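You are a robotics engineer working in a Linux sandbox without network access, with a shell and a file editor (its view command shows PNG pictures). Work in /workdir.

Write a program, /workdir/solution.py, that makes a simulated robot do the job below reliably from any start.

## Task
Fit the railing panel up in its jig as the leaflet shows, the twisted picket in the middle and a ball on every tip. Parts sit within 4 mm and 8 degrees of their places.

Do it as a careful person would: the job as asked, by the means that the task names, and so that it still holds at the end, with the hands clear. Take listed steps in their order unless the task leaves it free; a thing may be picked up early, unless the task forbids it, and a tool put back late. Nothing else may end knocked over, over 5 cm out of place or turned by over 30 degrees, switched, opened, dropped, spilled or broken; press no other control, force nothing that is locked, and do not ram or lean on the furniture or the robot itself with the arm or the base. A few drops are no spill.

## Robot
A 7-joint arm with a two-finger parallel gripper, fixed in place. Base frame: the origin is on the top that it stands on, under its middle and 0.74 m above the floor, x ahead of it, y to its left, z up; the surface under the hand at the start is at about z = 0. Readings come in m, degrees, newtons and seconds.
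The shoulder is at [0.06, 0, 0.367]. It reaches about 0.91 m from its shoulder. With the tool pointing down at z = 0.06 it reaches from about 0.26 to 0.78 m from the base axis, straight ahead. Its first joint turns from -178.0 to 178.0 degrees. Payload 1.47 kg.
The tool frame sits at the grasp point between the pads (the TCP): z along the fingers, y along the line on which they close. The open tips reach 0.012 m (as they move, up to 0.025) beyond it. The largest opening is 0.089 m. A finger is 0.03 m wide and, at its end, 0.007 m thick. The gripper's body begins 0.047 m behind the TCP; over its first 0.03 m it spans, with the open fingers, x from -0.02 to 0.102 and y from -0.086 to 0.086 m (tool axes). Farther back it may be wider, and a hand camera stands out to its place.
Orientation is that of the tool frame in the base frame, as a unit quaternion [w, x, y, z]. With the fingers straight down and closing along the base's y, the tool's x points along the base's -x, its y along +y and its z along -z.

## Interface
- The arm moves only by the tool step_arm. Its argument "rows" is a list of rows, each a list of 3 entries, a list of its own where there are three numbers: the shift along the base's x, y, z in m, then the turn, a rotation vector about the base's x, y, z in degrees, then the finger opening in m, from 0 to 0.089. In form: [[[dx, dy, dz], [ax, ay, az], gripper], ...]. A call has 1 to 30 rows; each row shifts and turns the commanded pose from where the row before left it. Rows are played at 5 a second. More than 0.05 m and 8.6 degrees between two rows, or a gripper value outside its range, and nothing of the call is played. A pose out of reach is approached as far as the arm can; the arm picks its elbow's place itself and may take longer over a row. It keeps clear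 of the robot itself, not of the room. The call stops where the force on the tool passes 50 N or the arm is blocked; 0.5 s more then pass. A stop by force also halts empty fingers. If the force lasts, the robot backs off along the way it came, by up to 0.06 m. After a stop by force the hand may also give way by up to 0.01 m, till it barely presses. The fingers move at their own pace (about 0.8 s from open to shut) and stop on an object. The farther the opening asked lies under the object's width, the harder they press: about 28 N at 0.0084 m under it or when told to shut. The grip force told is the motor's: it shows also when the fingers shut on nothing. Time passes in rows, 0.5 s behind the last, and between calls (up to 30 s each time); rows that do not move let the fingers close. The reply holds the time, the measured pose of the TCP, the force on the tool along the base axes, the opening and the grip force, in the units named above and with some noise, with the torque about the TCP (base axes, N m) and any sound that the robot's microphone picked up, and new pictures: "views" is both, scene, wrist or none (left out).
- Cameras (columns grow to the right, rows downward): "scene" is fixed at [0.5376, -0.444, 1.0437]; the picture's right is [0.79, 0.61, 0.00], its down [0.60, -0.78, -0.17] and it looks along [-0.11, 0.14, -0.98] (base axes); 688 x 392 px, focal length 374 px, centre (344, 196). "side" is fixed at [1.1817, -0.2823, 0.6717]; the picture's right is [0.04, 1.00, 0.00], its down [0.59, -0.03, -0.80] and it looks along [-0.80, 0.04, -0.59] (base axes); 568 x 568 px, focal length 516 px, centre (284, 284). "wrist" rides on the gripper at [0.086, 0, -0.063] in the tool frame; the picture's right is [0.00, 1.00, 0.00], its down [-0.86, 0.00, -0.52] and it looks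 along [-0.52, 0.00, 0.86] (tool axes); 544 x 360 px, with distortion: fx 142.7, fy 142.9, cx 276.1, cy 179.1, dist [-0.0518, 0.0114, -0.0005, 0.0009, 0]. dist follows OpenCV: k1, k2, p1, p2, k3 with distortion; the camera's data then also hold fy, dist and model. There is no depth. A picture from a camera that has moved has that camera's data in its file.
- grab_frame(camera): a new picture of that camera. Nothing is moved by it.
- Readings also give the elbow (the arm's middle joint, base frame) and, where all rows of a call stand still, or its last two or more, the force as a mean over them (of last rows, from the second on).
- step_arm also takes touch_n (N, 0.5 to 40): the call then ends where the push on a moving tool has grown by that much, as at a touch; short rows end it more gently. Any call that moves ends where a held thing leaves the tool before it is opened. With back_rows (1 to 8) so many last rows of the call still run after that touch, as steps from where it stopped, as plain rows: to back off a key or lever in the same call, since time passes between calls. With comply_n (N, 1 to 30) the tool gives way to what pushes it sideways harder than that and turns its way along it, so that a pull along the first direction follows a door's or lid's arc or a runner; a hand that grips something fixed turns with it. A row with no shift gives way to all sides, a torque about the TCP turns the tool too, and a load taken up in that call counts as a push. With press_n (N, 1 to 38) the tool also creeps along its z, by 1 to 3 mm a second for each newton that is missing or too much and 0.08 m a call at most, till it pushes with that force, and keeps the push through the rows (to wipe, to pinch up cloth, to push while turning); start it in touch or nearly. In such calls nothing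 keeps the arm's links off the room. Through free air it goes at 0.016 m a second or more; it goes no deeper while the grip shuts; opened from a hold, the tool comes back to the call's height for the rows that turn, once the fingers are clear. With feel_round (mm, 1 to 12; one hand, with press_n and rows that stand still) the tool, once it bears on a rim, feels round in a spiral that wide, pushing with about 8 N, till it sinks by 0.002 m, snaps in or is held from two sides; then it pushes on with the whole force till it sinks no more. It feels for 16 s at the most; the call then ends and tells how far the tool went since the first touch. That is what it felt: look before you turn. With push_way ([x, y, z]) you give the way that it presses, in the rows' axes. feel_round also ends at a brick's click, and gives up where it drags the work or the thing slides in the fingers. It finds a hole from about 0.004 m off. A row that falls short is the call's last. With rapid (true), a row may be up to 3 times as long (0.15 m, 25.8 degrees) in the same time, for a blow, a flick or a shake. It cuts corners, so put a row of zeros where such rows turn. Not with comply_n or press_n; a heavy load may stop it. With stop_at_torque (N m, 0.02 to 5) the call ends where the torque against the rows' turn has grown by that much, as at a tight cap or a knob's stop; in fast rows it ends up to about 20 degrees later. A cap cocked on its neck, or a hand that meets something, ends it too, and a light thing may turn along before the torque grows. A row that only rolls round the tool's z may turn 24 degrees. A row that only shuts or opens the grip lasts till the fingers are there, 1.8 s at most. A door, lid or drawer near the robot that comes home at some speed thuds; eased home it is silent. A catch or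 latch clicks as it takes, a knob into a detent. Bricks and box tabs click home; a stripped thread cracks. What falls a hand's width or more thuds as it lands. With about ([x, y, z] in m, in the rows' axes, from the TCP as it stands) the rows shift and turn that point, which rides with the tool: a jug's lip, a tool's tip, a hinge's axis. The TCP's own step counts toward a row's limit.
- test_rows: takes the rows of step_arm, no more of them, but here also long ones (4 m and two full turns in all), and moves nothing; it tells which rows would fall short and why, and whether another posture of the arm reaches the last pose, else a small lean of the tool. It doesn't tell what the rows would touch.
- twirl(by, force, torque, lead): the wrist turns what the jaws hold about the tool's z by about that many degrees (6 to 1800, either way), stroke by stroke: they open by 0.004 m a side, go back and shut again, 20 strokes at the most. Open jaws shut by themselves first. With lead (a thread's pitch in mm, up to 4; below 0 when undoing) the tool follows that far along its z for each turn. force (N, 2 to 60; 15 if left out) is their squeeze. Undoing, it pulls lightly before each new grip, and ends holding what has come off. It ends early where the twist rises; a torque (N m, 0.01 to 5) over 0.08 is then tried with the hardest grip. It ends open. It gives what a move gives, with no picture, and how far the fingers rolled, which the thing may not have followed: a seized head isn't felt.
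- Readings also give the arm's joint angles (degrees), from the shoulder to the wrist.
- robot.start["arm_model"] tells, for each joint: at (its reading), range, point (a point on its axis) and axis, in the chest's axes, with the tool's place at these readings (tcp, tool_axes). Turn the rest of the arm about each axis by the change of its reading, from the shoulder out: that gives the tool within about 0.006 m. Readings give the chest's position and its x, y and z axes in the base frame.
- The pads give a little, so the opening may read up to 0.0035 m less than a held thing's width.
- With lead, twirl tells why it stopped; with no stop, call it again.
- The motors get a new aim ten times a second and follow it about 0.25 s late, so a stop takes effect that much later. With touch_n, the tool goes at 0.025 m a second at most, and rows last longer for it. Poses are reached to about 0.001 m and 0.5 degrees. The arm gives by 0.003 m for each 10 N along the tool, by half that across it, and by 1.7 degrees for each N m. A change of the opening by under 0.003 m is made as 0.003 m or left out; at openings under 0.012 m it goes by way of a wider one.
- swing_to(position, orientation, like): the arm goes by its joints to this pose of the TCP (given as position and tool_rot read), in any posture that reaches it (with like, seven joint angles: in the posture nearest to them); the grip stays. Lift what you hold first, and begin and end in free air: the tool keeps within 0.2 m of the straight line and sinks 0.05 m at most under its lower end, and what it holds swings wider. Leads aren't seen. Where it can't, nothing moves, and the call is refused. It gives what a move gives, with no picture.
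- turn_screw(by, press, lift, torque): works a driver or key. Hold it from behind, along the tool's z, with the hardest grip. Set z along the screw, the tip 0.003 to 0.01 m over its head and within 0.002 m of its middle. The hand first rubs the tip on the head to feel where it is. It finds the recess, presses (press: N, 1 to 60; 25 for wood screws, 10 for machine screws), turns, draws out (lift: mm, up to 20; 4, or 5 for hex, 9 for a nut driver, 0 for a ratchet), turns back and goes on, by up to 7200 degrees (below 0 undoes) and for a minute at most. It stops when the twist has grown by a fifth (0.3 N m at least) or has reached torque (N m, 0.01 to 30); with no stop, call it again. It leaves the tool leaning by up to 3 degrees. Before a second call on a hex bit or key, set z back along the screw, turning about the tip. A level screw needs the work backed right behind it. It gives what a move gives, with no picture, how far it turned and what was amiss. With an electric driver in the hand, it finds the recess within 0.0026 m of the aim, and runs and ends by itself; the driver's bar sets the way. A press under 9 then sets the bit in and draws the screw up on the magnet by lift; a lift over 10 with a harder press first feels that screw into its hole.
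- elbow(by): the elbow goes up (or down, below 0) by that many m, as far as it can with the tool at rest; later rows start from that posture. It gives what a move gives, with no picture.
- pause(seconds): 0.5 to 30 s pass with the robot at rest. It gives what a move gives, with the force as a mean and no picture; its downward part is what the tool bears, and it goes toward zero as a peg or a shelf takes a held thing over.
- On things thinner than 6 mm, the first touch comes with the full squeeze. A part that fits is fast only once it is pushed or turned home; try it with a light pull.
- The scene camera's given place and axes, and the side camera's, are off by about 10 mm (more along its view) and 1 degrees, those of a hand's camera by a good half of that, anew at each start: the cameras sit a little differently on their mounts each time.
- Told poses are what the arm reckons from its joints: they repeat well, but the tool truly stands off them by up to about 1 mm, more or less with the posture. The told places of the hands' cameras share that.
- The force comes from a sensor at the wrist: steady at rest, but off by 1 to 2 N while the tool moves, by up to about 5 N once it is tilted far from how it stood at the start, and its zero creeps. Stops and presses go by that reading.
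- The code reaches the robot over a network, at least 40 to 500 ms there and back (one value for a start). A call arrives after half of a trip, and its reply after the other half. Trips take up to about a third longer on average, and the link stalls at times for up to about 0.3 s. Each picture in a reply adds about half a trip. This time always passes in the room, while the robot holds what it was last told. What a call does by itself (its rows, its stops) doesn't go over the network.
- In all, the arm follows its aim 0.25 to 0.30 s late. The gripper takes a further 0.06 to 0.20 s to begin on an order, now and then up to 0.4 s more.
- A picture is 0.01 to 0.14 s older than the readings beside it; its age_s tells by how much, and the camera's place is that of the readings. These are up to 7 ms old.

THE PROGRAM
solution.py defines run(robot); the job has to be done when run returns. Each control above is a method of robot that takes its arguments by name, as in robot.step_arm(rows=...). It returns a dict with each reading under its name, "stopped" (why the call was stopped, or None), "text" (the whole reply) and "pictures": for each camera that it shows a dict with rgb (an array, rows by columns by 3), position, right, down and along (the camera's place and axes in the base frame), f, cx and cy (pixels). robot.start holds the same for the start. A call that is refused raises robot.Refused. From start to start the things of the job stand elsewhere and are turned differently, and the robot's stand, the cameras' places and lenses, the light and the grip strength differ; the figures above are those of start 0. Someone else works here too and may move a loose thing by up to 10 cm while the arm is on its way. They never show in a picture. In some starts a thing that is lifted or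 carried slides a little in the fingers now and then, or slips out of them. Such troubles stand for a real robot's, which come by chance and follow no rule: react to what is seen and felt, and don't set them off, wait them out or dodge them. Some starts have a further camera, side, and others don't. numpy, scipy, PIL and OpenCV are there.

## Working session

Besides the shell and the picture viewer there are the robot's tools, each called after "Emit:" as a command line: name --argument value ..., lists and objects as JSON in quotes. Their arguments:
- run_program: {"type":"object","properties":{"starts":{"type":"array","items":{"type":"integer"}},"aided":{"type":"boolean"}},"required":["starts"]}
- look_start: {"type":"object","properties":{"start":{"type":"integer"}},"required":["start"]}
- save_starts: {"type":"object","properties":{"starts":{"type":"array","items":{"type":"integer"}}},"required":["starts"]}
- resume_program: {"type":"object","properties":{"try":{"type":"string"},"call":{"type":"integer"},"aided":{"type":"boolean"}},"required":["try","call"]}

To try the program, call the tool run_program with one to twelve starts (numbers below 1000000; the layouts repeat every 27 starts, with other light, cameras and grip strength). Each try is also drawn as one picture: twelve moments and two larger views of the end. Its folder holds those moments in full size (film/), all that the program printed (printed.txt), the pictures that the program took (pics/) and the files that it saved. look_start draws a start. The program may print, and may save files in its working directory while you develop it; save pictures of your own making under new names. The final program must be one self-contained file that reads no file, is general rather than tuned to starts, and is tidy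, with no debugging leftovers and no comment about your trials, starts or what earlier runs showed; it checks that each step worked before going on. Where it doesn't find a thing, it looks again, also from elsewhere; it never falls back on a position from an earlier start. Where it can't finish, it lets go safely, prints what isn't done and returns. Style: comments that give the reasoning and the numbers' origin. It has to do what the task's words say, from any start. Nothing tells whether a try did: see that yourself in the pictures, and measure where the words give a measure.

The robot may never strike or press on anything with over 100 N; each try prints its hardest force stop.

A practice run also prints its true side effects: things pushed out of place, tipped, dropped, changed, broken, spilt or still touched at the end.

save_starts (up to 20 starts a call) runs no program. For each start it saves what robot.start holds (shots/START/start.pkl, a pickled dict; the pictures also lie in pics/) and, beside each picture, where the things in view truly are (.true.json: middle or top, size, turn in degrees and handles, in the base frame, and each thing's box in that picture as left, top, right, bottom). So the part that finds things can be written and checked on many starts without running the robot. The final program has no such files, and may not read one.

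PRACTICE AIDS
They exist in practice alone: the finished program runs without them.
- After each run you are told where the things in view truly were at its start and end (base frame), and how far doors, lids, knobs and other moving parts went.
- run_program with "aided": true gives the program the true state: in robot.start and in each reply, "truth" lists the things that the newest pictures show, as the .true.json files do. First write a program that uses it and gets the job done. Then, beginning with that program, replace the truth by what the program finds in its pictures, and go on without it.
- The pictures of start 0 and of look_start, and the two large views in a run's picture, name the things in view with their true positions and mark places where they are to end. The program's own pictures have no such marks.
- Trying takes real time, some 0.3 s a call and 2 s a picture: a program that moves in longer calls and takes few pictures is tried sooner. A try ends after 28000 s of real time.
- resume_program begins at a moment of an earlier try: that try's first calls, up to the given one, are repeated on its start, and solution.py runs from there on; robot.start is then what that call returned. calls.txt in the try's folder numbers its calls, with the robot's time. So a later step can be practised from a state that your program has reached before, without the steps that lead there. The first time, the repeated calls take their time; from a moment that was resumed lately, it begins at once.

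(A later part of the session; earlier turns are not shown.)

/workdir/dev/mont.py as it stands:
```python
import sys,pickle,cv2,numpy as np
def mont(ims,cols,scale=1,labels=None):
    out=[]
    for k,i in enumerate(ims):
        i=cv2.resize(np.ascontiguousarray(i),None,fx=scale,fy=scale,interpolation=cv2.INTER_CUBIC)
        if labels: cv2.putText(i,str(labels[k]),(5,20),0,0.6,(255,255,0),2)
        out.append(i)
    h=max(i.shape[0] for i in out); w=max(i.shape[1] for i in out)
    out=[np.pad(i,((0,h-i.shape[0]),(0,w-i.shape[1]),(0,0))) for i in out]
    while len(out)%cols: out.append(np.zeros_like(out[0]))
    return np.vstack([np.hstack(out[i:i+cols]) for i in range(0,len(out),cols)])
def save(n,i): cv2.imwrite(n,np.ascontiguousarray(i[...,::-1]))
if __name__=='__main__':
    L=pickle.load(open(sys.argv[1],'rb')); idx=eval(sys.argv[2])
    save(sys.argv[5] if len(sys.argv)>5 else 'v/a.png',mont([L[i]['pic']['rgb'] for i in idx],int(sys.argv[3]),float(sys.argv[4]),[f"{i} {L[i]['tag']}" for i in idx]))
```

```bash
cd /workdir; sed -n 1,270p dev/src/40_job.py
```

```text
# --------------------------------------------------------------------------------------------
# The job
# --------------------------------------------------------------------------------------------

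# The leaflet's steps: a part and its hole, counted from the middle and away from the robot.
# Large balls come before their small neighbours stand in the way of the fingers.
STEPS = ((TUBE, 0), (POST, 2), (POST, -2), (PLAIN, -1), (TWISTED, 0), (PLAIN, 1), (SHOE, 1), (SHOE, -1),
         (FLAT, 0), (LARGE, -2), (LARGE, 2), (SMALL, -1), (SMALL, 0), (SMALL, 1))
FITTED_AT = {TUBE: 0.018, FLAT: 0.172, SHOE: TUBE_TOP, LARGE: FLAT_TOP, SMALL: FLAT_TOP,
             **dict.fromkeys(BARS, 0.098)}

# Where to look from: the TCP along, across and over the jig's middle, then yaw and lean.
FIRST_LOOK = (-0.03, 0, 0.28, 180, 20)
JIG_LOOKS = ((0, -0.055, 0.09, 270), (0.06, 0, 0.08, 180), (0, 0.055, 0.09, 90), (-0.06, 0, 0.08, 0))
TABLE_LOOKS = ((0, -0.04, 0.28, 180, 20), (0.17, 0.08, 0.28, 180, 25), (0.17, -0.12, 0.28, 180, 25),
               (0.24, 0.06, 0.28, 90, 20), (-0.04, 0.02, 0.28, 90, 20))
RACK_LOOKS = ((-0.2, -0.03, 0.26, 180), (-0.2, -0.06, 0.26, 135), (-0.19, -0.03, 0.26, 0))
PLACE_LOOKS = ((0, 0.27, 90), (-0.07, 0.25, 90, -15))  # level with a hole
# Each look round is shifted against the one before, so that what was hidden shows.
LOOK_SHIFTS = ((0, 0, 0), (0.04, -0.04, 0.02), (-0.02, 0.03, 0))

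# Spots to try, in steps along and across the jig, when a part does not go in where it was aimed.
PECKS = ((0, 0), (1, 0), (-1, 0), (0, 1), (0, -1), (2, 0), (-2, 0))


class Job:
    def __init__(self, robot):
        self.robot, self.arm = robot, Arm(robot)
        self.eye = Eye(self.arm.pose, robot.start["pictures"]["wrist"])
        self.jig = self.jig_views = self.survey = self.clutter = self.first_clutter = None
        self.fitted, self.loose = set(), []  # steps that are done; things still to be fitted
        self.held = None  # the thing in the jaws, with its pose in the tool's frame
        self.way_back = []  # that thing's poses on its way back to where it was taken
        self.laid = None  # the thing that was last set down
        self.under_way = None  # the step that has been begun and is not yet seen to be done
        self.failures = []  # things, and grips on them, that came to nothing
        self.look_shifts = cycle(LOOK_SHIFTS)

    @property
    def open_steps(self):
        return [step for step in STEPS if step not in self.fitted]

    def in_panel(self, kind, hole):
        return Thing(kind, self.jig @ Pose([PITCH * hole, 0, FITTED_AT[kind]]))

    def panel(self, steps):
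        return [Thing(JIG, self.jig), *(self.in_panel(*step) for step in steps)]

    def room(self, without=None, steps=None):
        """The free space with those steps done; by default, as things stand."""
        things = self.panel(steps or self.fitted) + [thing for thing in self.loose if thing is not without]
        return Room(self.arm, self.survey, np.maximum(self.clutter, self.survey.heights(things)))

    def over_jig(self, u, v, z, yaw, lean=0):
        return self.jig @ Pose([u, v, z], hand(yaw, lean))

    # ---- Looking ---------------------------------------------------------------------------

    def view(self):
        return View(self.eye, self.arm.reply["pictures"]["wrist"], self.arm.pose.p, self.arm.width)

    def look(self, *goals):
        self.arm.travel(*goals, rest=2, views="wrist")
        return self.view()

    def look_from(self, places, shift=(0, 0, 0)):
        """Views from places over the jig, with nothing in the way between them."""
        views = []
        for place in places:
            self.arm.swing(self.over_jig(*place).moved(shift))
            views.append(self.look())
        return views

    def find_jig(self):
        """Look where the fixed cameras show a blue plate, then all round; calibrate on the plate."""
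        fixed = [Picture(picture) for name, picture in self.robot.start["pictures"].items() if name != "wrist"]
        hints = sorted((plate for picture in fixed for plate in blue_plates(picture)), key=lambda plate: plate[0])
        spots = [pose.p for misfit, pose in hints if misfit < 0.15]
        spots += [turn(EZ, heading(self.arm.pose.p) + angle) @ [0.45, 0, 0] for angle in (0, 40, -40, 80, -80)]
        self.arm.opening = 0.089  # Wide open, the fingers hide the least.
        for spot in spots:
            self.arm.rise(0.42)
            self.arm.swing(Pose(spot, hand(heading(spot) + 180)).at(0.4), stride=360)
            plates = blue_plates(self.look())
            if not plates or plates[0][0] > 0.1:
                continue
            self.jig = plates[0][1]
            views = self.jig_views = self.look_from([FIRST_LOOK])
            self.eye.wood = wood_colour(views[0], self.jig)
            self.jig = min(blue_plates(views[0]) + plates[:1], key=lambda plate: plate[0])[1]
            self.arm.swing(self.over_jig(*JIG_LOOKS[0]).at(0.2))
            views += self.look_from(JIG_LOOKS)
            self.jig, support = calibrate(views, self.jig)
            if support > 0.5:
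                return
        raise Mishap("the jig was not found")

    def failures_on(self, thing):
        return sum(alike(failed.kind) is alike(thing.kind) and failed.distance(thing.middle) < 0.02
                   for failed, _ in self.failures)

    def look_round(self, credit=0.0):
        """Find all the parts that are not yet fitted, and what else is in the way.

        `credit` is added to the scores: what is accepted on credit is still checked from close by.
        """
        self.arm.opening = 0.089
        self.arm.rise(0.28)  # over all that stands on the table
        views = self.look_from(TABLE_LOOKS + RACK_LOOKS, self.jig.R @ next(self.look_shifts))
        first = self.first_clutter is None
        if first:  # Views from afar settle the plate's direction best.
            self.jig = calibrate(self.jig_views + views[:len(TABLE_LOOKS)], self.jig)[0]
        survey = self.survey = Survey(views, self.jig)
        wanted = Counter(alike(kind) for kind, _ in self.open_steps)
        panel, before, self.loose = self.panel(self.fitted), self.loose, []

        def add(found):
            for thing in found:
                # What stood there from the start and was no part then is less likely to be one now.
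                old = 0 if first else np.mean(survey.under(self.first_clutter, thing.points) > 0)
                thing.score += credit - 0.03 * self.failures_on(thing) - 0.15 * old
            chosen = select(found, wanted, self.loose + panel[1:])
            wanted.subtract(alike(thing.kind) for thing in chosen)
            self.loose += chosen

        add([survey.still_there(thing, panel + before) for thing in before])
        if wanted[POST] + wanted[PLAIN]:
            add(Survey(views[-4:], self.jig).standing_bars(self.jig([-0.26, 0, 0]), panel + self.loose))
        for kinds in (RAILS, BARS):
            kinds = [kind for kind in kinds if wanted[alike(kind)]]
            if kinds:
                add(survey.long_parts(kinds, panel + self.loose))
        add([thing for kind in FITTINGS if wanted[kind] for thing in survey.fittings(kind, panel + self.loose)])
        self.clutter = survey.clutter(panel + self.loose)
        if first:
            self.first_clutter = self.clutter

    def inspect(self, step):
        """Look at a step's place and note whether its part is in. Returns the part if it is perched there."""
        (kind, hole), thing, views = step, self.in_panel(*step), []
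        others = [bar for bar in self.panel(self.fitted - {step}) if bar.kind in BARS and kind not in RAILS
                  and not bar.meets(thing.pose.at(0.1).p)]
        self.arm.opening = 0.06
        self.fitted.add(step)
        for place in PLACE_LOOKS:
            self.cruise(self.over_jig(PITCH * hole, *place))
            views.append(self.look())
            if is_in_place(views[-1], thing, others):
                return None
        self.fitted.discard(step)
        return perched(views, thing, others)

    def find(self, kind):
        """A loose part of that kind. Of the pickets, the one nearest the base, as the rest hem it in."""
        for credit in (None, 0, 0.08, 0.16):
            if credit is not None:
                self.look_round(credit)
            found = [thing for thing in self.loose if alike(thing.kind) is alike(kind)]
            if found:
                return self.laid if self.laid in found else min(found, key=lambda thing: np.hypot(*thing.middle[:2]))
        return None

    # ---- Taking and leaving ----------------------------------------------------------------

    def cruise(self, goal):
        first, second, posture = self.room().route(goal, self.held)
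        self.arm.travel(first)
        self.arm.swing(second, posture)
        if np.linalg.norm(second.p - goal.p) > MM:
            self.arm.travel(goal)

    def rank(self, thing, options, room, way=None):
        """Grips, or rakes that go that way, with their costs, the cheapest first. A touch costs 100."""
        costs, poses = zip(*options)
        paths = [[pose.moved(back * retreat(thing, pose)) for back in (0.12, 0.06)]
                 + (way_out(thing, pose)[::3] if way is None else [pose, pose.moved(RAKE * way)]) for pose in poses]
        openings = [open_width(thing, pose.R) if way is None else 0 for pose in poses]
        costs = costs + 100 * np.maximum(1 - room.ease_along(paths, openings), 0)
        for _, failed in self.failures:
            costs += [30 * (np.linalg.norm(pose.p - failed.p) < 0.02
                            and np.linalg.norm(rotvec(pose.R @ failed.R.T)) < 25) for pose in poses]
        return sorted(zip(costs, poses), key=lambda option: option[0])

    def choose_grip(self, thing):
        """A slanted grip for a fallen thing if there is room for one, or else one from above, with its cost.

        A bar is first laid out by its middle, where the jaws can tell whether it is twisted.
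        """
        room = self.room(without=thing)
        if not thing.upright and (thing.kind in FITTINGS or thing.kind in BARS and thing is self.laid):
            cost, pose = self.rank(thing, slanted_grips(thing), room)[0]
            if cost < 30:
                return cost, pose
        cost, pose = self.rank(thing, grips(thing), room)[0]
        return (cost, pose) if cost < 200 else (np.inf, None)

    def track(self, view, thing, pose):
        """Check in a close view that the thing is still there, and correct the tool's pose to suit."""
        seen = fit_closely(view, thing, [other for other in self.loose if other.distance(thing.middle) < 0.1])
        # Between the fingers a silver ball scores as little as 0.3; bare table scores under 0.1.
        if (seen.score < 0.22 or np.linalg.norm(seen.middle - thing.middle) > 0.012
                or thing.kind in RAILS and seen.upright and holes_match([view], seen) < 0.35):
            raise Mishap(f"the {thing.kind.name} is not where it was")
        if thing.kind in BARS and thing.upright:  # Seen end on, it is placed worse than from afar.
            return thing, pose
        spin = turn(EZ, 0 if thing.on_end else heading(seen.axis) - heading(thing.axis))
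        return seen, top_grip(seen, spin @ pose.R).moved(spin @ (pose.p - top_grip(thing, pose.R).p))

    def approach(self, thing, pose):
        """Go to 40 mm short of a pose at a thing, looking on the way, since someone may move it."""
        self.failures.append((thing, pose))
        self.cruise(pose.moved(0.12 * retreat(thing, pose)))
        self.loose.remove(thing)
        for distance in (0.12, 0.06):
            thing, pose = self.track(self.look(pose.moved(distance * retreat(thing, pose))), thing, pose)
        self.arm.settle(pose.moved(0.04 * retreat(thing, pose)))
        return thing, pose

    def rake(self, thing):
        """Draw a long thing out to where the jaws fit round it. Returns False if there is no way to."""
        arm, room = self.arm, self.room(without=thing)
        options = [(cost + 20 * i, pose, way) for i, way in enumerate(room.ways_to_rake(thing))
                   for cost, pose in self.rank(thing, rakes(thing, way), room, way)[:1] if cost < 130]
        if not options:
            return False
        _, pose, way = min(options, key=lambda option: option[0])
        arm.opening = 0.06  # Shut fingers would hide it.
        thing, pose = self.approach(thing, pose)
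        arm.jaws(0)
        arm.feel(pose.p + 0.003 * EZ - arm.aim.p, 4, step=4 * MM) or arm.feel(-0.02 * EZ, 3)
        arm.go(arm.aim.moved(RAKE * way), step=4 * MM, press_n=7, push_way=[0, 0, -1])
        arm.aim = arm.pose
        arm.travel(arm.aim.moved(0.05 * retreat(thing, pose)), step=0.015)
        self.look_round()
        return True

    def fetch(self, thing, pose):
        """Take a thing up with the tool at about that pose."""
        arm, known = self.arm, thing is self.laid
        arm.opening = open_width(thing, pose.R)
        thing, pose = self.approach(thing, pose)
        arm.feel(-0.04 * retreat(thing, pose), 5, step=4 * MM, rest=2, views="wrist")
        if np.linalg.norm(arm.pose.p - pose.p) > 0.005:
            raise Mishap(f"the fingers met something beside the {thing.kind.name}")
        if np.linalg.norm(self.track(self.view(), thing, pose)[1].p - arm.pose.p) > 0.006:
            raise Mishap(f"the {thing.kind.name} is not between the fingers")
        # 8.4 mm under the width gives the full squeeze.
        arm.jaws(grip_width(thing, pose.R) - 0.012 if thing.kind is not TWISTED else 0)
        self.held, path = self.identify(thing, known), way_out(thing, arm.aim)
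        self.way_back = [pose @ self.held.pose for pose in path[::-1]]
        self.failures = [(failed, grip) for failed, grip in self.failures if failed.distance(thing.middle) > 0.02]
        arm.follow(path[1:-1])
        arm.travel(path[-1], step=0.012)
        self.check_hold()

    def identify(self, thing, known):
        """What the jaws hold, going by its width, with its pose in the tool's frame."""
        width, kind, grip = self.arm.width, thing.kind, self.arm.pose.inv() @ thing.pose
        if alike(kind) is PLAIN and not known:
            kind = TWISTED if width > 0.0135 else PLAIN
        if kind in BARS and grip.R[2, 2] > 0:  # The end nearer the hand becomes the top.
            grip = grip @ Pose(R=turn(EY, 180))
        held = squared(Thing(kind, grip))
        # A shoe may be caught by its neck, and the twisted picket by its plain end.
        short = grip_width(held, np.eye(3)) - width
        if not self.arm.holds or not -0.003 < short < {SHOE: 0.009, TWISTED: 0.005}.get(kind, 0.0035):
            raise Mishap(f"the jaws closed to {width / MM:.0f} mm, which is no {kind.name}")
        return held
```

```bash
cd /workdir; sed -n 270,520p dev/src/40_job.py; cat dev/debug.py; cat dev/mk.sh dev/show.sh dev/ed.py
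```

```text
        return held

    def check_hold(self):
        if not self.arm.holds:
            raise Mishap(f"the {self.held.kind.name} slipped out")

    def measure(self):
        """Update where the held thing sits. Between the pads it can sink, and swing about the jaws' line."""
        view = self.look()
        self.check_hold()
        grip, support = refine_held([view], self.held.kind, self.held.pose, (1.5, 0.5, 3, 0.3, 3, 0.5))
        if support > 0.45:
            self.held.pose = grip

    def release(self):
        arm = self.arm
        arm.jaws(arm.width + 0.014)
        self.held = None
        arm.rise(arm.aim.p[2] + 0.06, step=0.015)

    def is_handy(self, thing, room):
        """Whether a thing can be taken, in that room, in a way that gets it nearer to being fitted."""
        fallen = not thing.upright and thing.kind not in RAILS
        options = [option for option in (slanted_grips if fallen else grips)(thing) if option[0] < 20]
        return self.rank(thing, options, room)[0][0] < 20

    def set_down(self, avoid=None):
        """Leave the held thing on the nearest bare spot from which it will be handy, well off `avoid`."""
        arm, survey, kind, grip = self.arm, self.survey, self.held.kind, self.held.pose
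        now, later = self.room(), self.room(steps=STEPS if kind in FITTINGS else None)
        # The bars travel in lanes on both sides of the jig.
        spots = [spot for spot in survey.grid[::10, ::10][now.across[0][::10, ::10] > 0.03]
                 if kind not in FITTINGS or max(np.abs(self.jig.inv()(spot)[:2]) - [0.23, 0.095]) > 0]
        spots = [spot for spot in spots if not avoid or avoid.distance(spot) > 0.12]
        # The arm works best up to 0.62 m from its base.
        here = arm.aim(self.held.middle) * [1, 1, 0]
        here *= min(1, 0.62 / np.linalg.norm(here))
        spots.sort(key=lambda spot: np.linalg.norm(spot - here))
        axes = [self.jig.R @ turn(EZ, yaw) @ setting_axes(self.held) for yaw in range(0, 360, 30)]
        axes.sort(key=lambda R: np.linalg.norm(rotvec(R @ arm.aim.R.T)))
        for spot, R in product(spots[:250], axes):
            thing = resting(kind, spot, R @ grip.R)
            pose = thing.pose @ grip.inv()
            if kind in RAILS:  # It falls flat when it is let go.
                thing = resting(kind, spot, turn(EZ, heading(thing.axis)))
            if (now.clearance(thing.points * [1, 1, 0]).min() > (0.025 if kind in FITTINGS else 0.012)
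                    and now.ease_along([[pose.moved(z * EZ) for z in (0.04, 0, 0.06)]], arm.width + 0.014) >= 1
                    and self.is_handy(thing, later)):
                break
        else:
            raise Mishap(f"there is no room to set the {kind.name} down")
        self.cruise(pose.moved(0.04 * EZ))
        arm.travel(pose.moved(0.012 * EZ))
        arm.feel(-0.02 * EZ, 3)
        self.check_hold()
        if arm.pose.p[2] > pose.p[2] + 0.009:
            raise Mishap(f"something is in the way of the {kind.name}")
        self.release()
        self.laid = thing
        self.loose.append(thing)

    def recover(self):
        """After a mishap: put back what is still held, and back away with open jaws."""
        arm = self.arm
        if self.held and arm.holds:
            arm.go(arm.aim.moved(0.03 * EZ), step=0.01)
            path = [pose @ self.held.pose.inv() for pose in self.way_back]
            self.cruise(path[0])
            arm.follow(path[1:-1])
            arm.go(path[-1], step=0.004, pace=4, touch_n=6)
        if arm.holds:
            arm.jaws(arm.width + 0.014)
        self.held = None
        arm.go(arm.aim.moved(-0.05 * arm.aim.R[:, 2]), step=0.015)

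    # ---- Fitting ---------------------------------------------------------------------------

    def holding(self, position, yaw):
        """The tool's pose that holds the part upright at that place, turned so against the jig."""
        return Pose(position, self.jig.R @ turn(EZ, yaw)) @ self.held.pose.inv()

    def insert(self, goal, yaw, step, slack):
        """Lower a rail or bar to its place; it is in if it comes within `slack` of the full depth.

        It starts 28 mm up, for 20 mm of engagement and room for what it may have sunk in the jaws.
        """
        arm, home = self.arm, self.holding(goal, yaw)
        for peck in PECKS:
            above = home.moved(self.jig.R @ [*(step * np.array(peck)), 0.028])
            arm.settle(above)
            arm.feel(-0.036 * EZ, 8)
            self.check_hold()
            if arm.pose.p[2] < home.p[2] + slack:
                return True
            arm.travel(arm.aim.at(above.p[2]), step=0.01)
        return False

    def fit_rail(self, goal, _):
        # A rail fits either way round: it keeps the way that is nearer.
        yaw = 180 * round(heading(self.jig.R.T @ self.arm.aim.R @ self.held.axis) / 180)
        self.cruise(self.holding(goal + 0.04 * EZ, yaw))
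        self.measure()
        # The jig leaves the tube about 1 mm of play; the tips' tapers leave the flat rail more.
        return self.insert(goal, yaw, *((1.2 * MM, 0.006) if self.held.kind is TUBE else (1.5 * MM, 0.009)))

    def fit_bar(self, goal, attempt):
        # A bar that was reared has the camera down beside it, and the wrist far out to that side.
        yaws = (0, 90, 270, 180)
        paths = [[self.holding(goal + z * EZ, yaw) for z in (0.07, 0)] for yaw in yaws]
        yaw = yaws[np.argmax(np.minimum(self.room().ease_along(paths, self.arm.width + 0.014), 1))]
        # Its foot shows well only against bare wood: look at it in a lane beside the jig.
        side = {90: 1, 270: -1}.get(yaw, np.sign(self.jig.inv()(self.arm.aim.p)[1]) * (-1) ** attempt)
        self.cruise(self.holding(goal + self.jig.R @ [0, 0.06 * side, 0.06], yaw))
        self.measure()
        self.arm.travel(self.holding(goal + 0.05 * EZ, yaw))
        return self.insert(goal, yaw, 2.5 * MM, 0.009)

    def fit_round(self, goal, _):
        """Put a shoe or ball on a tip. Its hole is square: turn it under a light push until it drops."""
        arm, tip = self.arm, Pose(goal).at(TIP).p
        self.cruise(self.holding(tip + 0.065 * EZ, 30))
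        self.measure()
        on_tip = self.holding(tip, 30)
        for peck in PECKS[:5]:
            above = on_tip.moved(self.jig.R @ [*(2 * MM * np.array(peck)), 0.006])
            arm.settle(above)
            arm.feel(-0.018 * EZ, 2)
            # Askew, it sinks 2 to 3 mm on the taper; in line, a ball sinks 12 mm and a shoe on and on.
            for _ in range(3):
                left = 110 - rotvec(arm.pose.R @ on_tip.R.T)[2]
                if left < 10:
                    break
                if arm.pose.p[2] > on_tip.p[2] - 0.006 and any(
                        arm.twist(self.held.pose.p, left / 2) for _ in range(2)):
                    arm.twist(self.held.pose.p, -4)
                # A shoe is led down as far as the hand can follow; it slides the rest.
                arm.feel((on_tip.p[2] - 0.05 - arm.aim.p[2]) * EZ, 7)
                self.check_hold()
                if arm.pose.p[2] < on_tip.p[2] - 0.008:
                    return True
            arm.travel(arm.aim.at(above.p[2] + 0.004), step=0.01)
        return False

    def fit(self):
        """Fit the held part at the first open step of its kind, measuring it anew after each failure."""
        kind = self.held.kind
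        step = next((step for step in self.open_steps if step[0] is kind), None)
        if not step:
            raise Mishap(f"no {kind.name} is wanted")
        self.under_way = step
        how = self.fit_rail if kind in RAILS else self.fit_bar if kind in BARS else self.fit_round
        if not any(how(self.in_panel(*step).pose.p, attempt) for attempt in range(3)):
            raise Mishap(f"the {kind.name} does not go in")
        self.fitted.add(step)
        self.release()
        self.confirm(step)

    def confirm(self, step):
        self.under_way = step
        self.inspect(step)
        if step not in self.fitted:
            raise Mishap(f"the {step[0].name} is not in its place")
        self.under_way = None

    def clear_round(self, thing):
        """Move away the nearest part that hems a thing in. Returns False if there is none to move."""
        for other in sorted(self.loose, key=lambda other: thing.distance(other.middle)):
            if other is not thing and other.kind in FITTINGS and thing.distance(other.middle) < 0.1:
                cost, pose = self.choose_grip(other)
                if cost < 100:
                    self.fetch(other, pose)
                    self.set_down(avoid=thing)
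                    return True
        return False

    def advance(self):
        """Handle one part. Returns False if the part that is due cannot be found."""
        kind, awkward = self.open_steps[0][0], []
        if len(self.fitted) == 1:
            # Once the bars stand, the arm cannot reach low over them: fetch far fittings nearer now.
            awkward = [thing for thing in self.loose if thing.kind in FITTINGS
                       and not (thing.upright and self.is_handy(thing, self.room(thing, STEPS)))]
        thing = min(awkward, key=lambda thing: np.hypot(*thing.middle[:2])) if awkward else self.find(kind)
        if not thing:
            return False
        cost, pose = self.choose_grip(thing)
        if cost + 40 * self.failures_on(thing) > 110 and not (thing.kind in BARS and thing.on_end):
            if thing.kind not in FITTINGS and self.rake(thing) or self.clear_round(thing):
                return True
        if not pose:
            self.failures.append((thing, Pose()))
            self.loose.remove(thing)
            raise Mishap(f"the {thing.kind.name} is out of reach")
        self.fetch(thing, pose)
        if awkward or not can_fit(self.held):
            self.set_down()
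        else:
            self.fit()
        return True

    def take_stock(self):
        """After a mishap. A part that fell over its place may have gone in, or be perched there."""
        self.recover()
        self.laid = self.under_way and self.inspect(self.under_way)
        if self.under_way in self.fitted:
            self.under_way = None
        self.look_round()
        if self.laid:
            self.loose.append(self.laid)

    def build(self):
        self.find_jig()
        self.look_round()
        troubled = False
        # The panel takes 14 parts; the rest of the rounds are for moving parts and for mishaps.
        for _ in range(60):
            try:
                if troubled:
                    self.take_stock()
                troubled = False
                if not self.open_steps:
                    # The balls only sit on their tips: see that none has been brushed off since.
                    for step in STEPS[-5:]:
                        self.confirm(step)
                    return
                if not self.advance():
                    return
            except Mishap as mishap:
                print("Trying again:", mishap)
                troubled = True

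    def withdraw(self):
        self.recover()
        self.arm.rise(0.36)


def run(robot):
    job = Job(robot)
    try:
        job.build()
    except (Mishap, robot.Refused) as trouble:
        print("Stopped:", trouble)
    job.withdraw()
    if job.open_steps:
        print("Not fitted:", ", ".join(kind.name for kind, _ in job.open_steps))
    else:
        print("The panel is fitted up.")


# ---- development only ----
import pickle, sys, time
np.set_printoptions(suppress=True, linewidth=170, precision=1)
JOINTS = open('joints.txt', 'w'); LOG = []; CALLS = [0]; OUT = open('dbg.txt', 'w'); DROP = globals().get('DROP', 0); RESUME = globals().get('RESUME')
_KINDS = {'tube': TUBE, 'flat': FLAT, 'post': POST, 'plain': PLAIN, 'twisted': TWISTED, 'shoe': SHOE, 'large': LARGE, 'small': SMALL}
_print = print
def print(*a): _print(*a, file=OUT, flush=True); a[0].startswith('Trying') or _print(*a)
def _things(r):
    t = r.get('truth'); return (t['things'] if isinstance(t, dict) else t) or []
def _true(r, kind, p):
    ts = [t for t in _things(r) if any(k in t['name'] and alike(K) is alike(kind) for k, K in _KINDS.items())]
    return min(ts, key=lambda t: np.linalg.norm(np.array(t['centre']) - p)) if ts else None
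def _centre(t):
    return t.pose([0, 0, {SHOE: .0115, LARGE: .026, SMALL: .0205}.get(t.kind, 0)])
def _err(r, t):
    tr = _true(r, t.kind, _centre(t))
    return '' if not tr else 'err%s tilt %s' % ((_centre(t) - tr['centre']) * 1000, tr['tilt'])
def _p(*a): _print('[c%d v%d]' % (CALLS[0], len(LOG) - 1), *a, file=OUT, flush=True)
def _d(t): return '%s%s%s %.2f' % (t.kind.name[:5], str(np.round(t.middle * 1000).astype(int)).replace('  ', ' '), '' if t.upright else '(z%.2f h%.0f)' % (t.pose.R[2, 2], heading(t.axis)), t.score)
def _pose(p): return '%s y%.0f l%.0f' % (np.round(p.p * 1000).astype(int), (heading(p.R[:, 1]) - 90) % 360, np.degrees(np.arcsin(p.R[2, 0]))) if p else None
def _pack(t): return t and (t.kind.name, t.pose.p, t.pose.R)
class _Robot:
    def __init__(s, r): s.r = r; s.start = r.start; s.Refused = r.Refused
    def __getattr__(s, n):
        def f(**k):
            CALLS[0] += 1; r = getattr(s.r, n)(**k)
            if n == 'test_rows':
                return r
            _print(CALLS[0], n, '%.1f' % r['time'], np.round(np.array(r['position']) * 1000).astype(int), np.round(r['joint angles']).astype(int), np.round(np.array(r['joint angles']) - k['like']).astype(int) if 'like' in k else '', 'g%.1f' % (r['grip_width'] * 1000), file=JOINTS, flush=True)
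            for l in r['text'].split('\n'):
                if (':' not in l or 'heard' in l or 'sound' in l) and l.strip(): _p('TEXT', n, l[:200])
            if r['stopped'] and 'touch_n' not in k and 'stop_at_torque' not in k: _p('STOP', n, r['stopped'][:100])
            return r
        return f
_iip = is_in_place
def is_in_place(view, thing, others):
    lean = 0.7 * (thing.kind in BARS); seen = refine([view], thing, [1.5, 1.5, 1, lean, lean, 0], (3, 2, 1.5), others=others); ok = _iip(view, thing, others)
    _p('   inplace' if ok else '   NOT IN PLACE', '%.2f' % seen.score, thing.kind.name, (seen.middle - thing.middle) * 1000); return ok
_Job = Job
class Job(_Job):
    def __init__(s, robot):
        if RESUME:
            robot.start.update({k: v for k, v in RESUME['start'].items() if k not in robot.start})
            robot.start['pictures'] = robot.step_arm(rows=[[[0, 0, 0], [0, 0, 0], min(robot.start['grip_width'], .089)]], views='wrist')['pictures']
        super().__init__(_Robot(robot)); global JOB; JOB = s
        s.rng = np.random.default_rng(int(robot.start['pictures']['wrist']['rgb'].sum()) + int(DROP * 1000)); s.dropped = set()
    def view(s):
        r = s.arm.reply; f = sys._getframe(1)
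        while f.f_code.co_name in ('look', '<listcomp>', 'look_from'): f = f.f_back
        LOG.append(dict(tag=f.f_code.co_name, pic=r['pictures']['wrist'], p=s.arm.pose.p, R=s.arm.pose.R, g=s.arm.width, truth=_things(r), q=r['joint angles'], elbow=r['elbow'], call=CALLS[0],
                        held=_pack(s.held), fitted=[(k.name, h) for k, h in s.fitted], loose=[_pack(t) for t in s.loose]))
        s.last = r
        return super().view()
    def find_jig(s):
        if RESUME:
            R = RESUME; s.jig = Pose(*R['jig']); s.eye.mount = Pose(*R['mount']); s.eye.wood = np.array(R['wood'], np.float32); s.first_clutter = np.zeros((350, 510))
            s.fitted = {st for st in STEPS if [st[0].name, st[1]] in R['fitted']}; s.arm.first_pose = Pose(*R['first'])
            s.arm.go(s.arm.aim.moved(-0.05 * s.arm.aim.R[:, 2]), step=0.015); return
        super().find_jig(); _p('jig', s.jig.p * 1000, '%.2f' % heading(s.jig.R[:, 0]), 'mount', (s.eye.mount.p - s.eye.told.p) * 1000)
    def look_round(s, *a):
        t0 = time.process_time(); old = list(s.loose); super().look_round(*a)
        _p('ROUND %.0fs' % (time.process_time() - t0), 'kept %d of %d;' % (sum(t in s.loose for t in old), len(old)), 'missing %d;' % (len(s.open_steps) - len(s.loose)), '; '.join(_d(t) for t in s.loose if t not in old))
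        seen = {}
        for l in LOG[-8:]: seen.update({(t['name'], tuple(t['centre'])): t for t in l['truth']})
        for t in seen.values():
            if any(k in t['name'] for k in _KINDS) and min([np.linalg.norm(_centre(x) - t['centre']) for x in s.loose + s.panel(s.fitted)]) > .006: _p('   UNSEEN', t['name'], t['centre'], t['yaw'], t['tilt'])
    def choose_grip(s, t):
        c, p = super().choose_grip(t); _p('FETCH t=%.0f' % s.arm.reply['time'], _d(t), 'cost %.0f' % c, _pose(p)); return c, p
    def approach(s, t, p):
        if sys._getframe(1).f_code.co_name == 'rake': _p('RAKE', _pose(p))
        return super().approach(t, p)
    def track(s, view, thing, pose):
        seen = fit_closely(view, thing, [other for other in s.loose if other.distance(thing.middle) < 0.1]); LOG[-1]['thing'] = _pack(thing)
        _p('   track %.2f' % seen.score, 'holes %.2f roll %.0f' % (holes_match([view], seen), np.degrees(np.arcsin(seen.pose.R[2, 1]))) if thing.kind in RAILS else '', 'd', (seen.middle - thing.middle) * 1000, _err(s.last, seen))
        return super().track(view, thing, pose)
    def identify(s, t, k):
        _p('   width %.1f' % (s.arm.width * 1000)); return super().identify(t, k)
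    def look(s, *g):
        s.lv = super().look(*g); return s.lv
    def measure(s):
        g0 = s.held.pose; super().measure(); view = s.lv; g = s.held.pose; sup = refine_held([view], s.held.kind, g0, (1.5, 0.5, 3, 0.3, 3, 0.5))[1]
        _p('   held %.2f' % sup, 'd', (g.p - g0.p) * 1000, rotvec(g.R @ g0.R.T), _err(s.last, Thing(s.held.kind, view.tool @ g)))
    def cruise(s, goal):
        if s.held and sys._getframe(1).f_code.co_name.startswith('fit') and s.held.kind not in s.dropped and s.rng.random() < DROP:
            s.dropped.add(s.held.kind); a, b, q = s.room().route(goal, s.held); s.arm.travel(a); q = s.arm.angles + s.rng.random() * (q - s.arm.angles)
            s.arm.swing(Pose(*[x[0] for x in s.arm.chain(q[None])[2:]]), q); s.arm.jaws(s.arm.width + .012); _p('DROP', s.held.kind.name, _pose(s.arm.pose)); raise Mishap('test drop')
        super().cruise(goal)
    def set_down(s, avoid=None):
        t0 = time.process_time(); super().set_down(avoid); _p('LAID %.0fs' % (time.process_time() - t0), _d(s.laid))
    def check_hold(s):
        who = sys._getframe(1)
        if who.f_code.co_name in ('insert', 'fit_round', 'set_down'):
            l = who.f_locals; ref = l.get('home') or l.get('on_tip') or l.get('pose')
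            _p('   %s' % who.f_code.co_name, l.get('peck', ''), 'dz %.1f' % ((s.arm.pose.p[2] - ref.p[2]) * 1000), _pose(s.arm.pose))
        super().check_hold()
_run = run
def run(robot):
    try: _run(robot)
    finally:
        _p('END t=%.0f cpu=%.0f' % (JOB.arm.reply['time'], time.process_time()))
        pickle.dump(LOG, open('log.pkl', 'wb')); a = JOB.arm
        if JOB.jig: pickle.dump(dict(jig=(JOB.jig.p, JOB.jig.R), mount=(JOB.eye.mount.p, JOB.eye.mount.R), wood=JOB.eye.wood, first=(a.first_pose.p, a.first_pose.R),
                                     start={k: robot.start[k] for k in ('arm_model', 'chest position')}), open('cal.pkl', 'wb'))
#!/bin/bash
cd /workdir; cat dev/src/*.py $@ > solution.py; python3 -m pyflakes solution.py 2>/dev/null; python3 -c "import ast;ast.parse(open('solution.py').read())"; wc -l solution.py
#!/bin/bash
# show.sh run : the log without routine lines
f=/workdir/runs/$1/dbg.txt
grep -v "   track 0.[6-9]\|   track 1.0\|   width\|   inplace 0.[5-9]\|   inplace 1\|   held 0.[6-9]\|insert (0, 0) dz -\?[0-3]\.\|fit_round (0, 0) dz -[6-9]\.\|fit_round (0, 0) dz -1[0-9]\|set_down  dz -\?[0-2]\." $f | grep -v "FETCH.*cost [0-9] \|FETCH.*cost [1-7][0-9] .*l[0-4][0-9]\?$\|ROUND.*kept 0 of 0; missing 0\|^Trying again: stopped in row [0-9]*: the held"| sed 's/; the commanded pose is now the measured one//; s/  */ /g' | cut -c1-${2:-170}
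def sub(f,a,b,n=1):
    s=open(f).read(); assert s.count(a)>=1,(f,a); assert n==0 or s.count(a)==n,(f,a,s.count(a)); open(f,'w').write(s.replace(a,b))
def cut(f,a,b,new):
    s=open(f).read(); i=s.index(a); j=s.index(b,i) if b else len(s); open(f,'w').write(s[:i]+new+s[j:])
H,P,A,V,F,R,J=('/workdir/dev/src/'+n+'.py' for n in ('10_head','15_parts','20_arm','30_vision','35_find','38_room','40_job')); D='/workdir/dev/debug.py'
```

```bash
cd /workdir; cat dev/t32.py; cat dev/lib.py | head -80; ls runs | tail -20
```

```text
from lib import *
import os
def centre(t): return t.pose([0,0,{SHOE:.0115,LARGE:.026,SMALL:.0205}.get(t.kind,0)])
E_={}
for run in sorted(os.listdir('/workdir/runs')):
    if run<(sys.argv[1] if len(sys.argv)>1 else '027') or not os.path.exists(f'/workdir/runs/{run}/cal.pkl'): continue
    L,mk,eye,jig=loadjob(run)
    for i,l in enumerate(L):
        if 'thing' not in l or not l['truth']: continue
        th=tracked(l)
        if th.kind not in FITTINGS: continue
        ts=[t for t in truth(l) if t.kind is th.kind]
        if not ts: continue
        t=min(ts,key=lambda t:np.linalg.norm(t.t['centre']-centre(th))); v=mk(l); own=fit_closely(v,th,[])
        alts=[]
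        for R in ([lying(th.kind,a) for a in range(0,360,45)] if th.upright else [np.eye(3)]):
            g=resting(th.kind,own.middle*[1,1,0],R); ray=own.middle-v.camera.p; g.pose=g.pose.moved(ray*[1,1,0]*(g.middle[2]-own.middle[2])/ray[2]); alts.append(refit([v],g,[],(4,3,2,1.5,1.5)).score)
        right=(t.t['tilt']<20)==th.upright; e=(centre(own)-t.t['centre'])*1000
        if right: E_.setdefault((th.kind.name,th.upright,l['tag']),[]).append([*(turn(EZ,90-heading(v.tool.R[:,1]))@e),own.score*100])
        if not right or max(alts)>own.score or own.score<.45: print(run,i,l['tag'],th.kind.name,'up' if th.upright else 'lying','RIGHT' if right else 'WRONG','own %.2f alt %.2f'%(own.score,max(alts)),e)
for k in sorted(E_): print(k,len(E_[k]),np.mean(E_[k],0),np.std(E_[k],0))
import glob,pickle,sys,time
sys.path.insert(0,'/workdir/dev')
from mont import mont,save
for f in sorted(glob.glob('/workdir/dev/src/*.py')): exec(compile(open(f).read(),f,'exec'))
np.set_printoptions(suppress=True,linewidth=170,precision=1)
KINDS={'tube':TUBE,'flat':FLAT,'post':POST,'plain':PLAIN,'twisted':TWISTED,'shoe':SHOE,'large':LARGE,'small':SMALL}
def truth(l):
    out=[]
    for t in l['truth']:
        for k,K in KINDS.items():
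            if k in t['name']:
                c=np.array(t['centre'],float)
                if K in(SHOE,LARGE,SMALL) and t['tilt']<20: c[2]-=t['size'][2]/2
                th=Thing(K,Pose(c,turn(EZ,t['yaw']))); th.t=t; out.append(th)
    return out
def loadrun(run,cal=True):
    L=pickle.load(open(f'/workdir/runs/{run}/log.pkl','rb')); eye=Eye(Pose(L[0]['p'],L[0]['R']),L[0]['pic'])
    mk=lambda l: View(eye,l['pic'],l['p'],l['g'])
    v=mk(L[0]); jig=blue_plates(v)[0][1]; eye.wood=wood_colour(v,jig); j0=jig
    if cal: jig,s=calibrate([mk(l) for l in L if l['tag'] in('survey','cal')][:11],jig); print(run,'jig',j0.p*1000,jig.p*1000,'%.2f'%heading(jig.R[:,0]),'mount',(eye.mount.p-eye.told.p)*1000,rotvec(eye.mount.R@eye.told.R.T)*10,'sup %.2f'%s)
    return L,mk,eye,jig
def draw(v,things,sc=3,held=False,box=None,r=2):
    im=cv2.resize(np.clip(v.data['rgb']*(170/v.eye.wood.max())*(0.6+0.4*v.clear[...,None]),0,255).astype(np.uint8),None,fx=sc,fy=sc,interpolation=cv2.INTER_CUBIC); al=[]
    for t in things:
        P,uv,n=silhouette(v,t.kind,(v.eye.mount if held else v.camera).inv()@t.pose); al.append(uv)
        for a in uv: cv2.circle(im,tuple(((a+.5)*sc-.5).round().astype(int)),1,(0,255,0),-1)
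    if box=='auto':
        c=np.clip(v.pixels((v.eye.mount if held else v.camera).inv()(things[0].middle)),40,[500,320]).astype(int); box=(c[0]-40,c[1]-40,c[0]+40,c[1]+40)
    return im[box[1]*sc:box[3]*sc,box[0]*sc:box[2]*sc] if box else im
RUNS=['018_start1','018_start9','021_start20','021_start12','021_start5','021_start23']
def loadjob(run):
    L=pickle.load(open(f'/workdir/runs/{run}/log.pkl','rb')); c=pickle.load(open(f'/workdir/runs/{run}/cal.pkl','rb'))
    eye=Eye(Pose(L[0]['p'],L[0]['R']),L[0]['pic']); eye.mount=Pose(*c['mount']); eye.wood=c['wood']
    return L,(lambda l: View(eye,l['pic'],l['p'],l['g'])),eye,Pose(*c['jig'])
BYNAME={k.name:k for k in KINDS.values()}
def tracked(l): n,p,R=l['thing']; return Thing(BYNAME[n],Pose(p,R))
020_start1
021_start12
021_start20
021_start23
021_start5
022_start1
022_start12
022_start23
023_start23
024_start0
025_start0
026_start0
027_start0
027_start3
028_start0
028_start3
029_start0
029_start10
029_start23
029_start3
```

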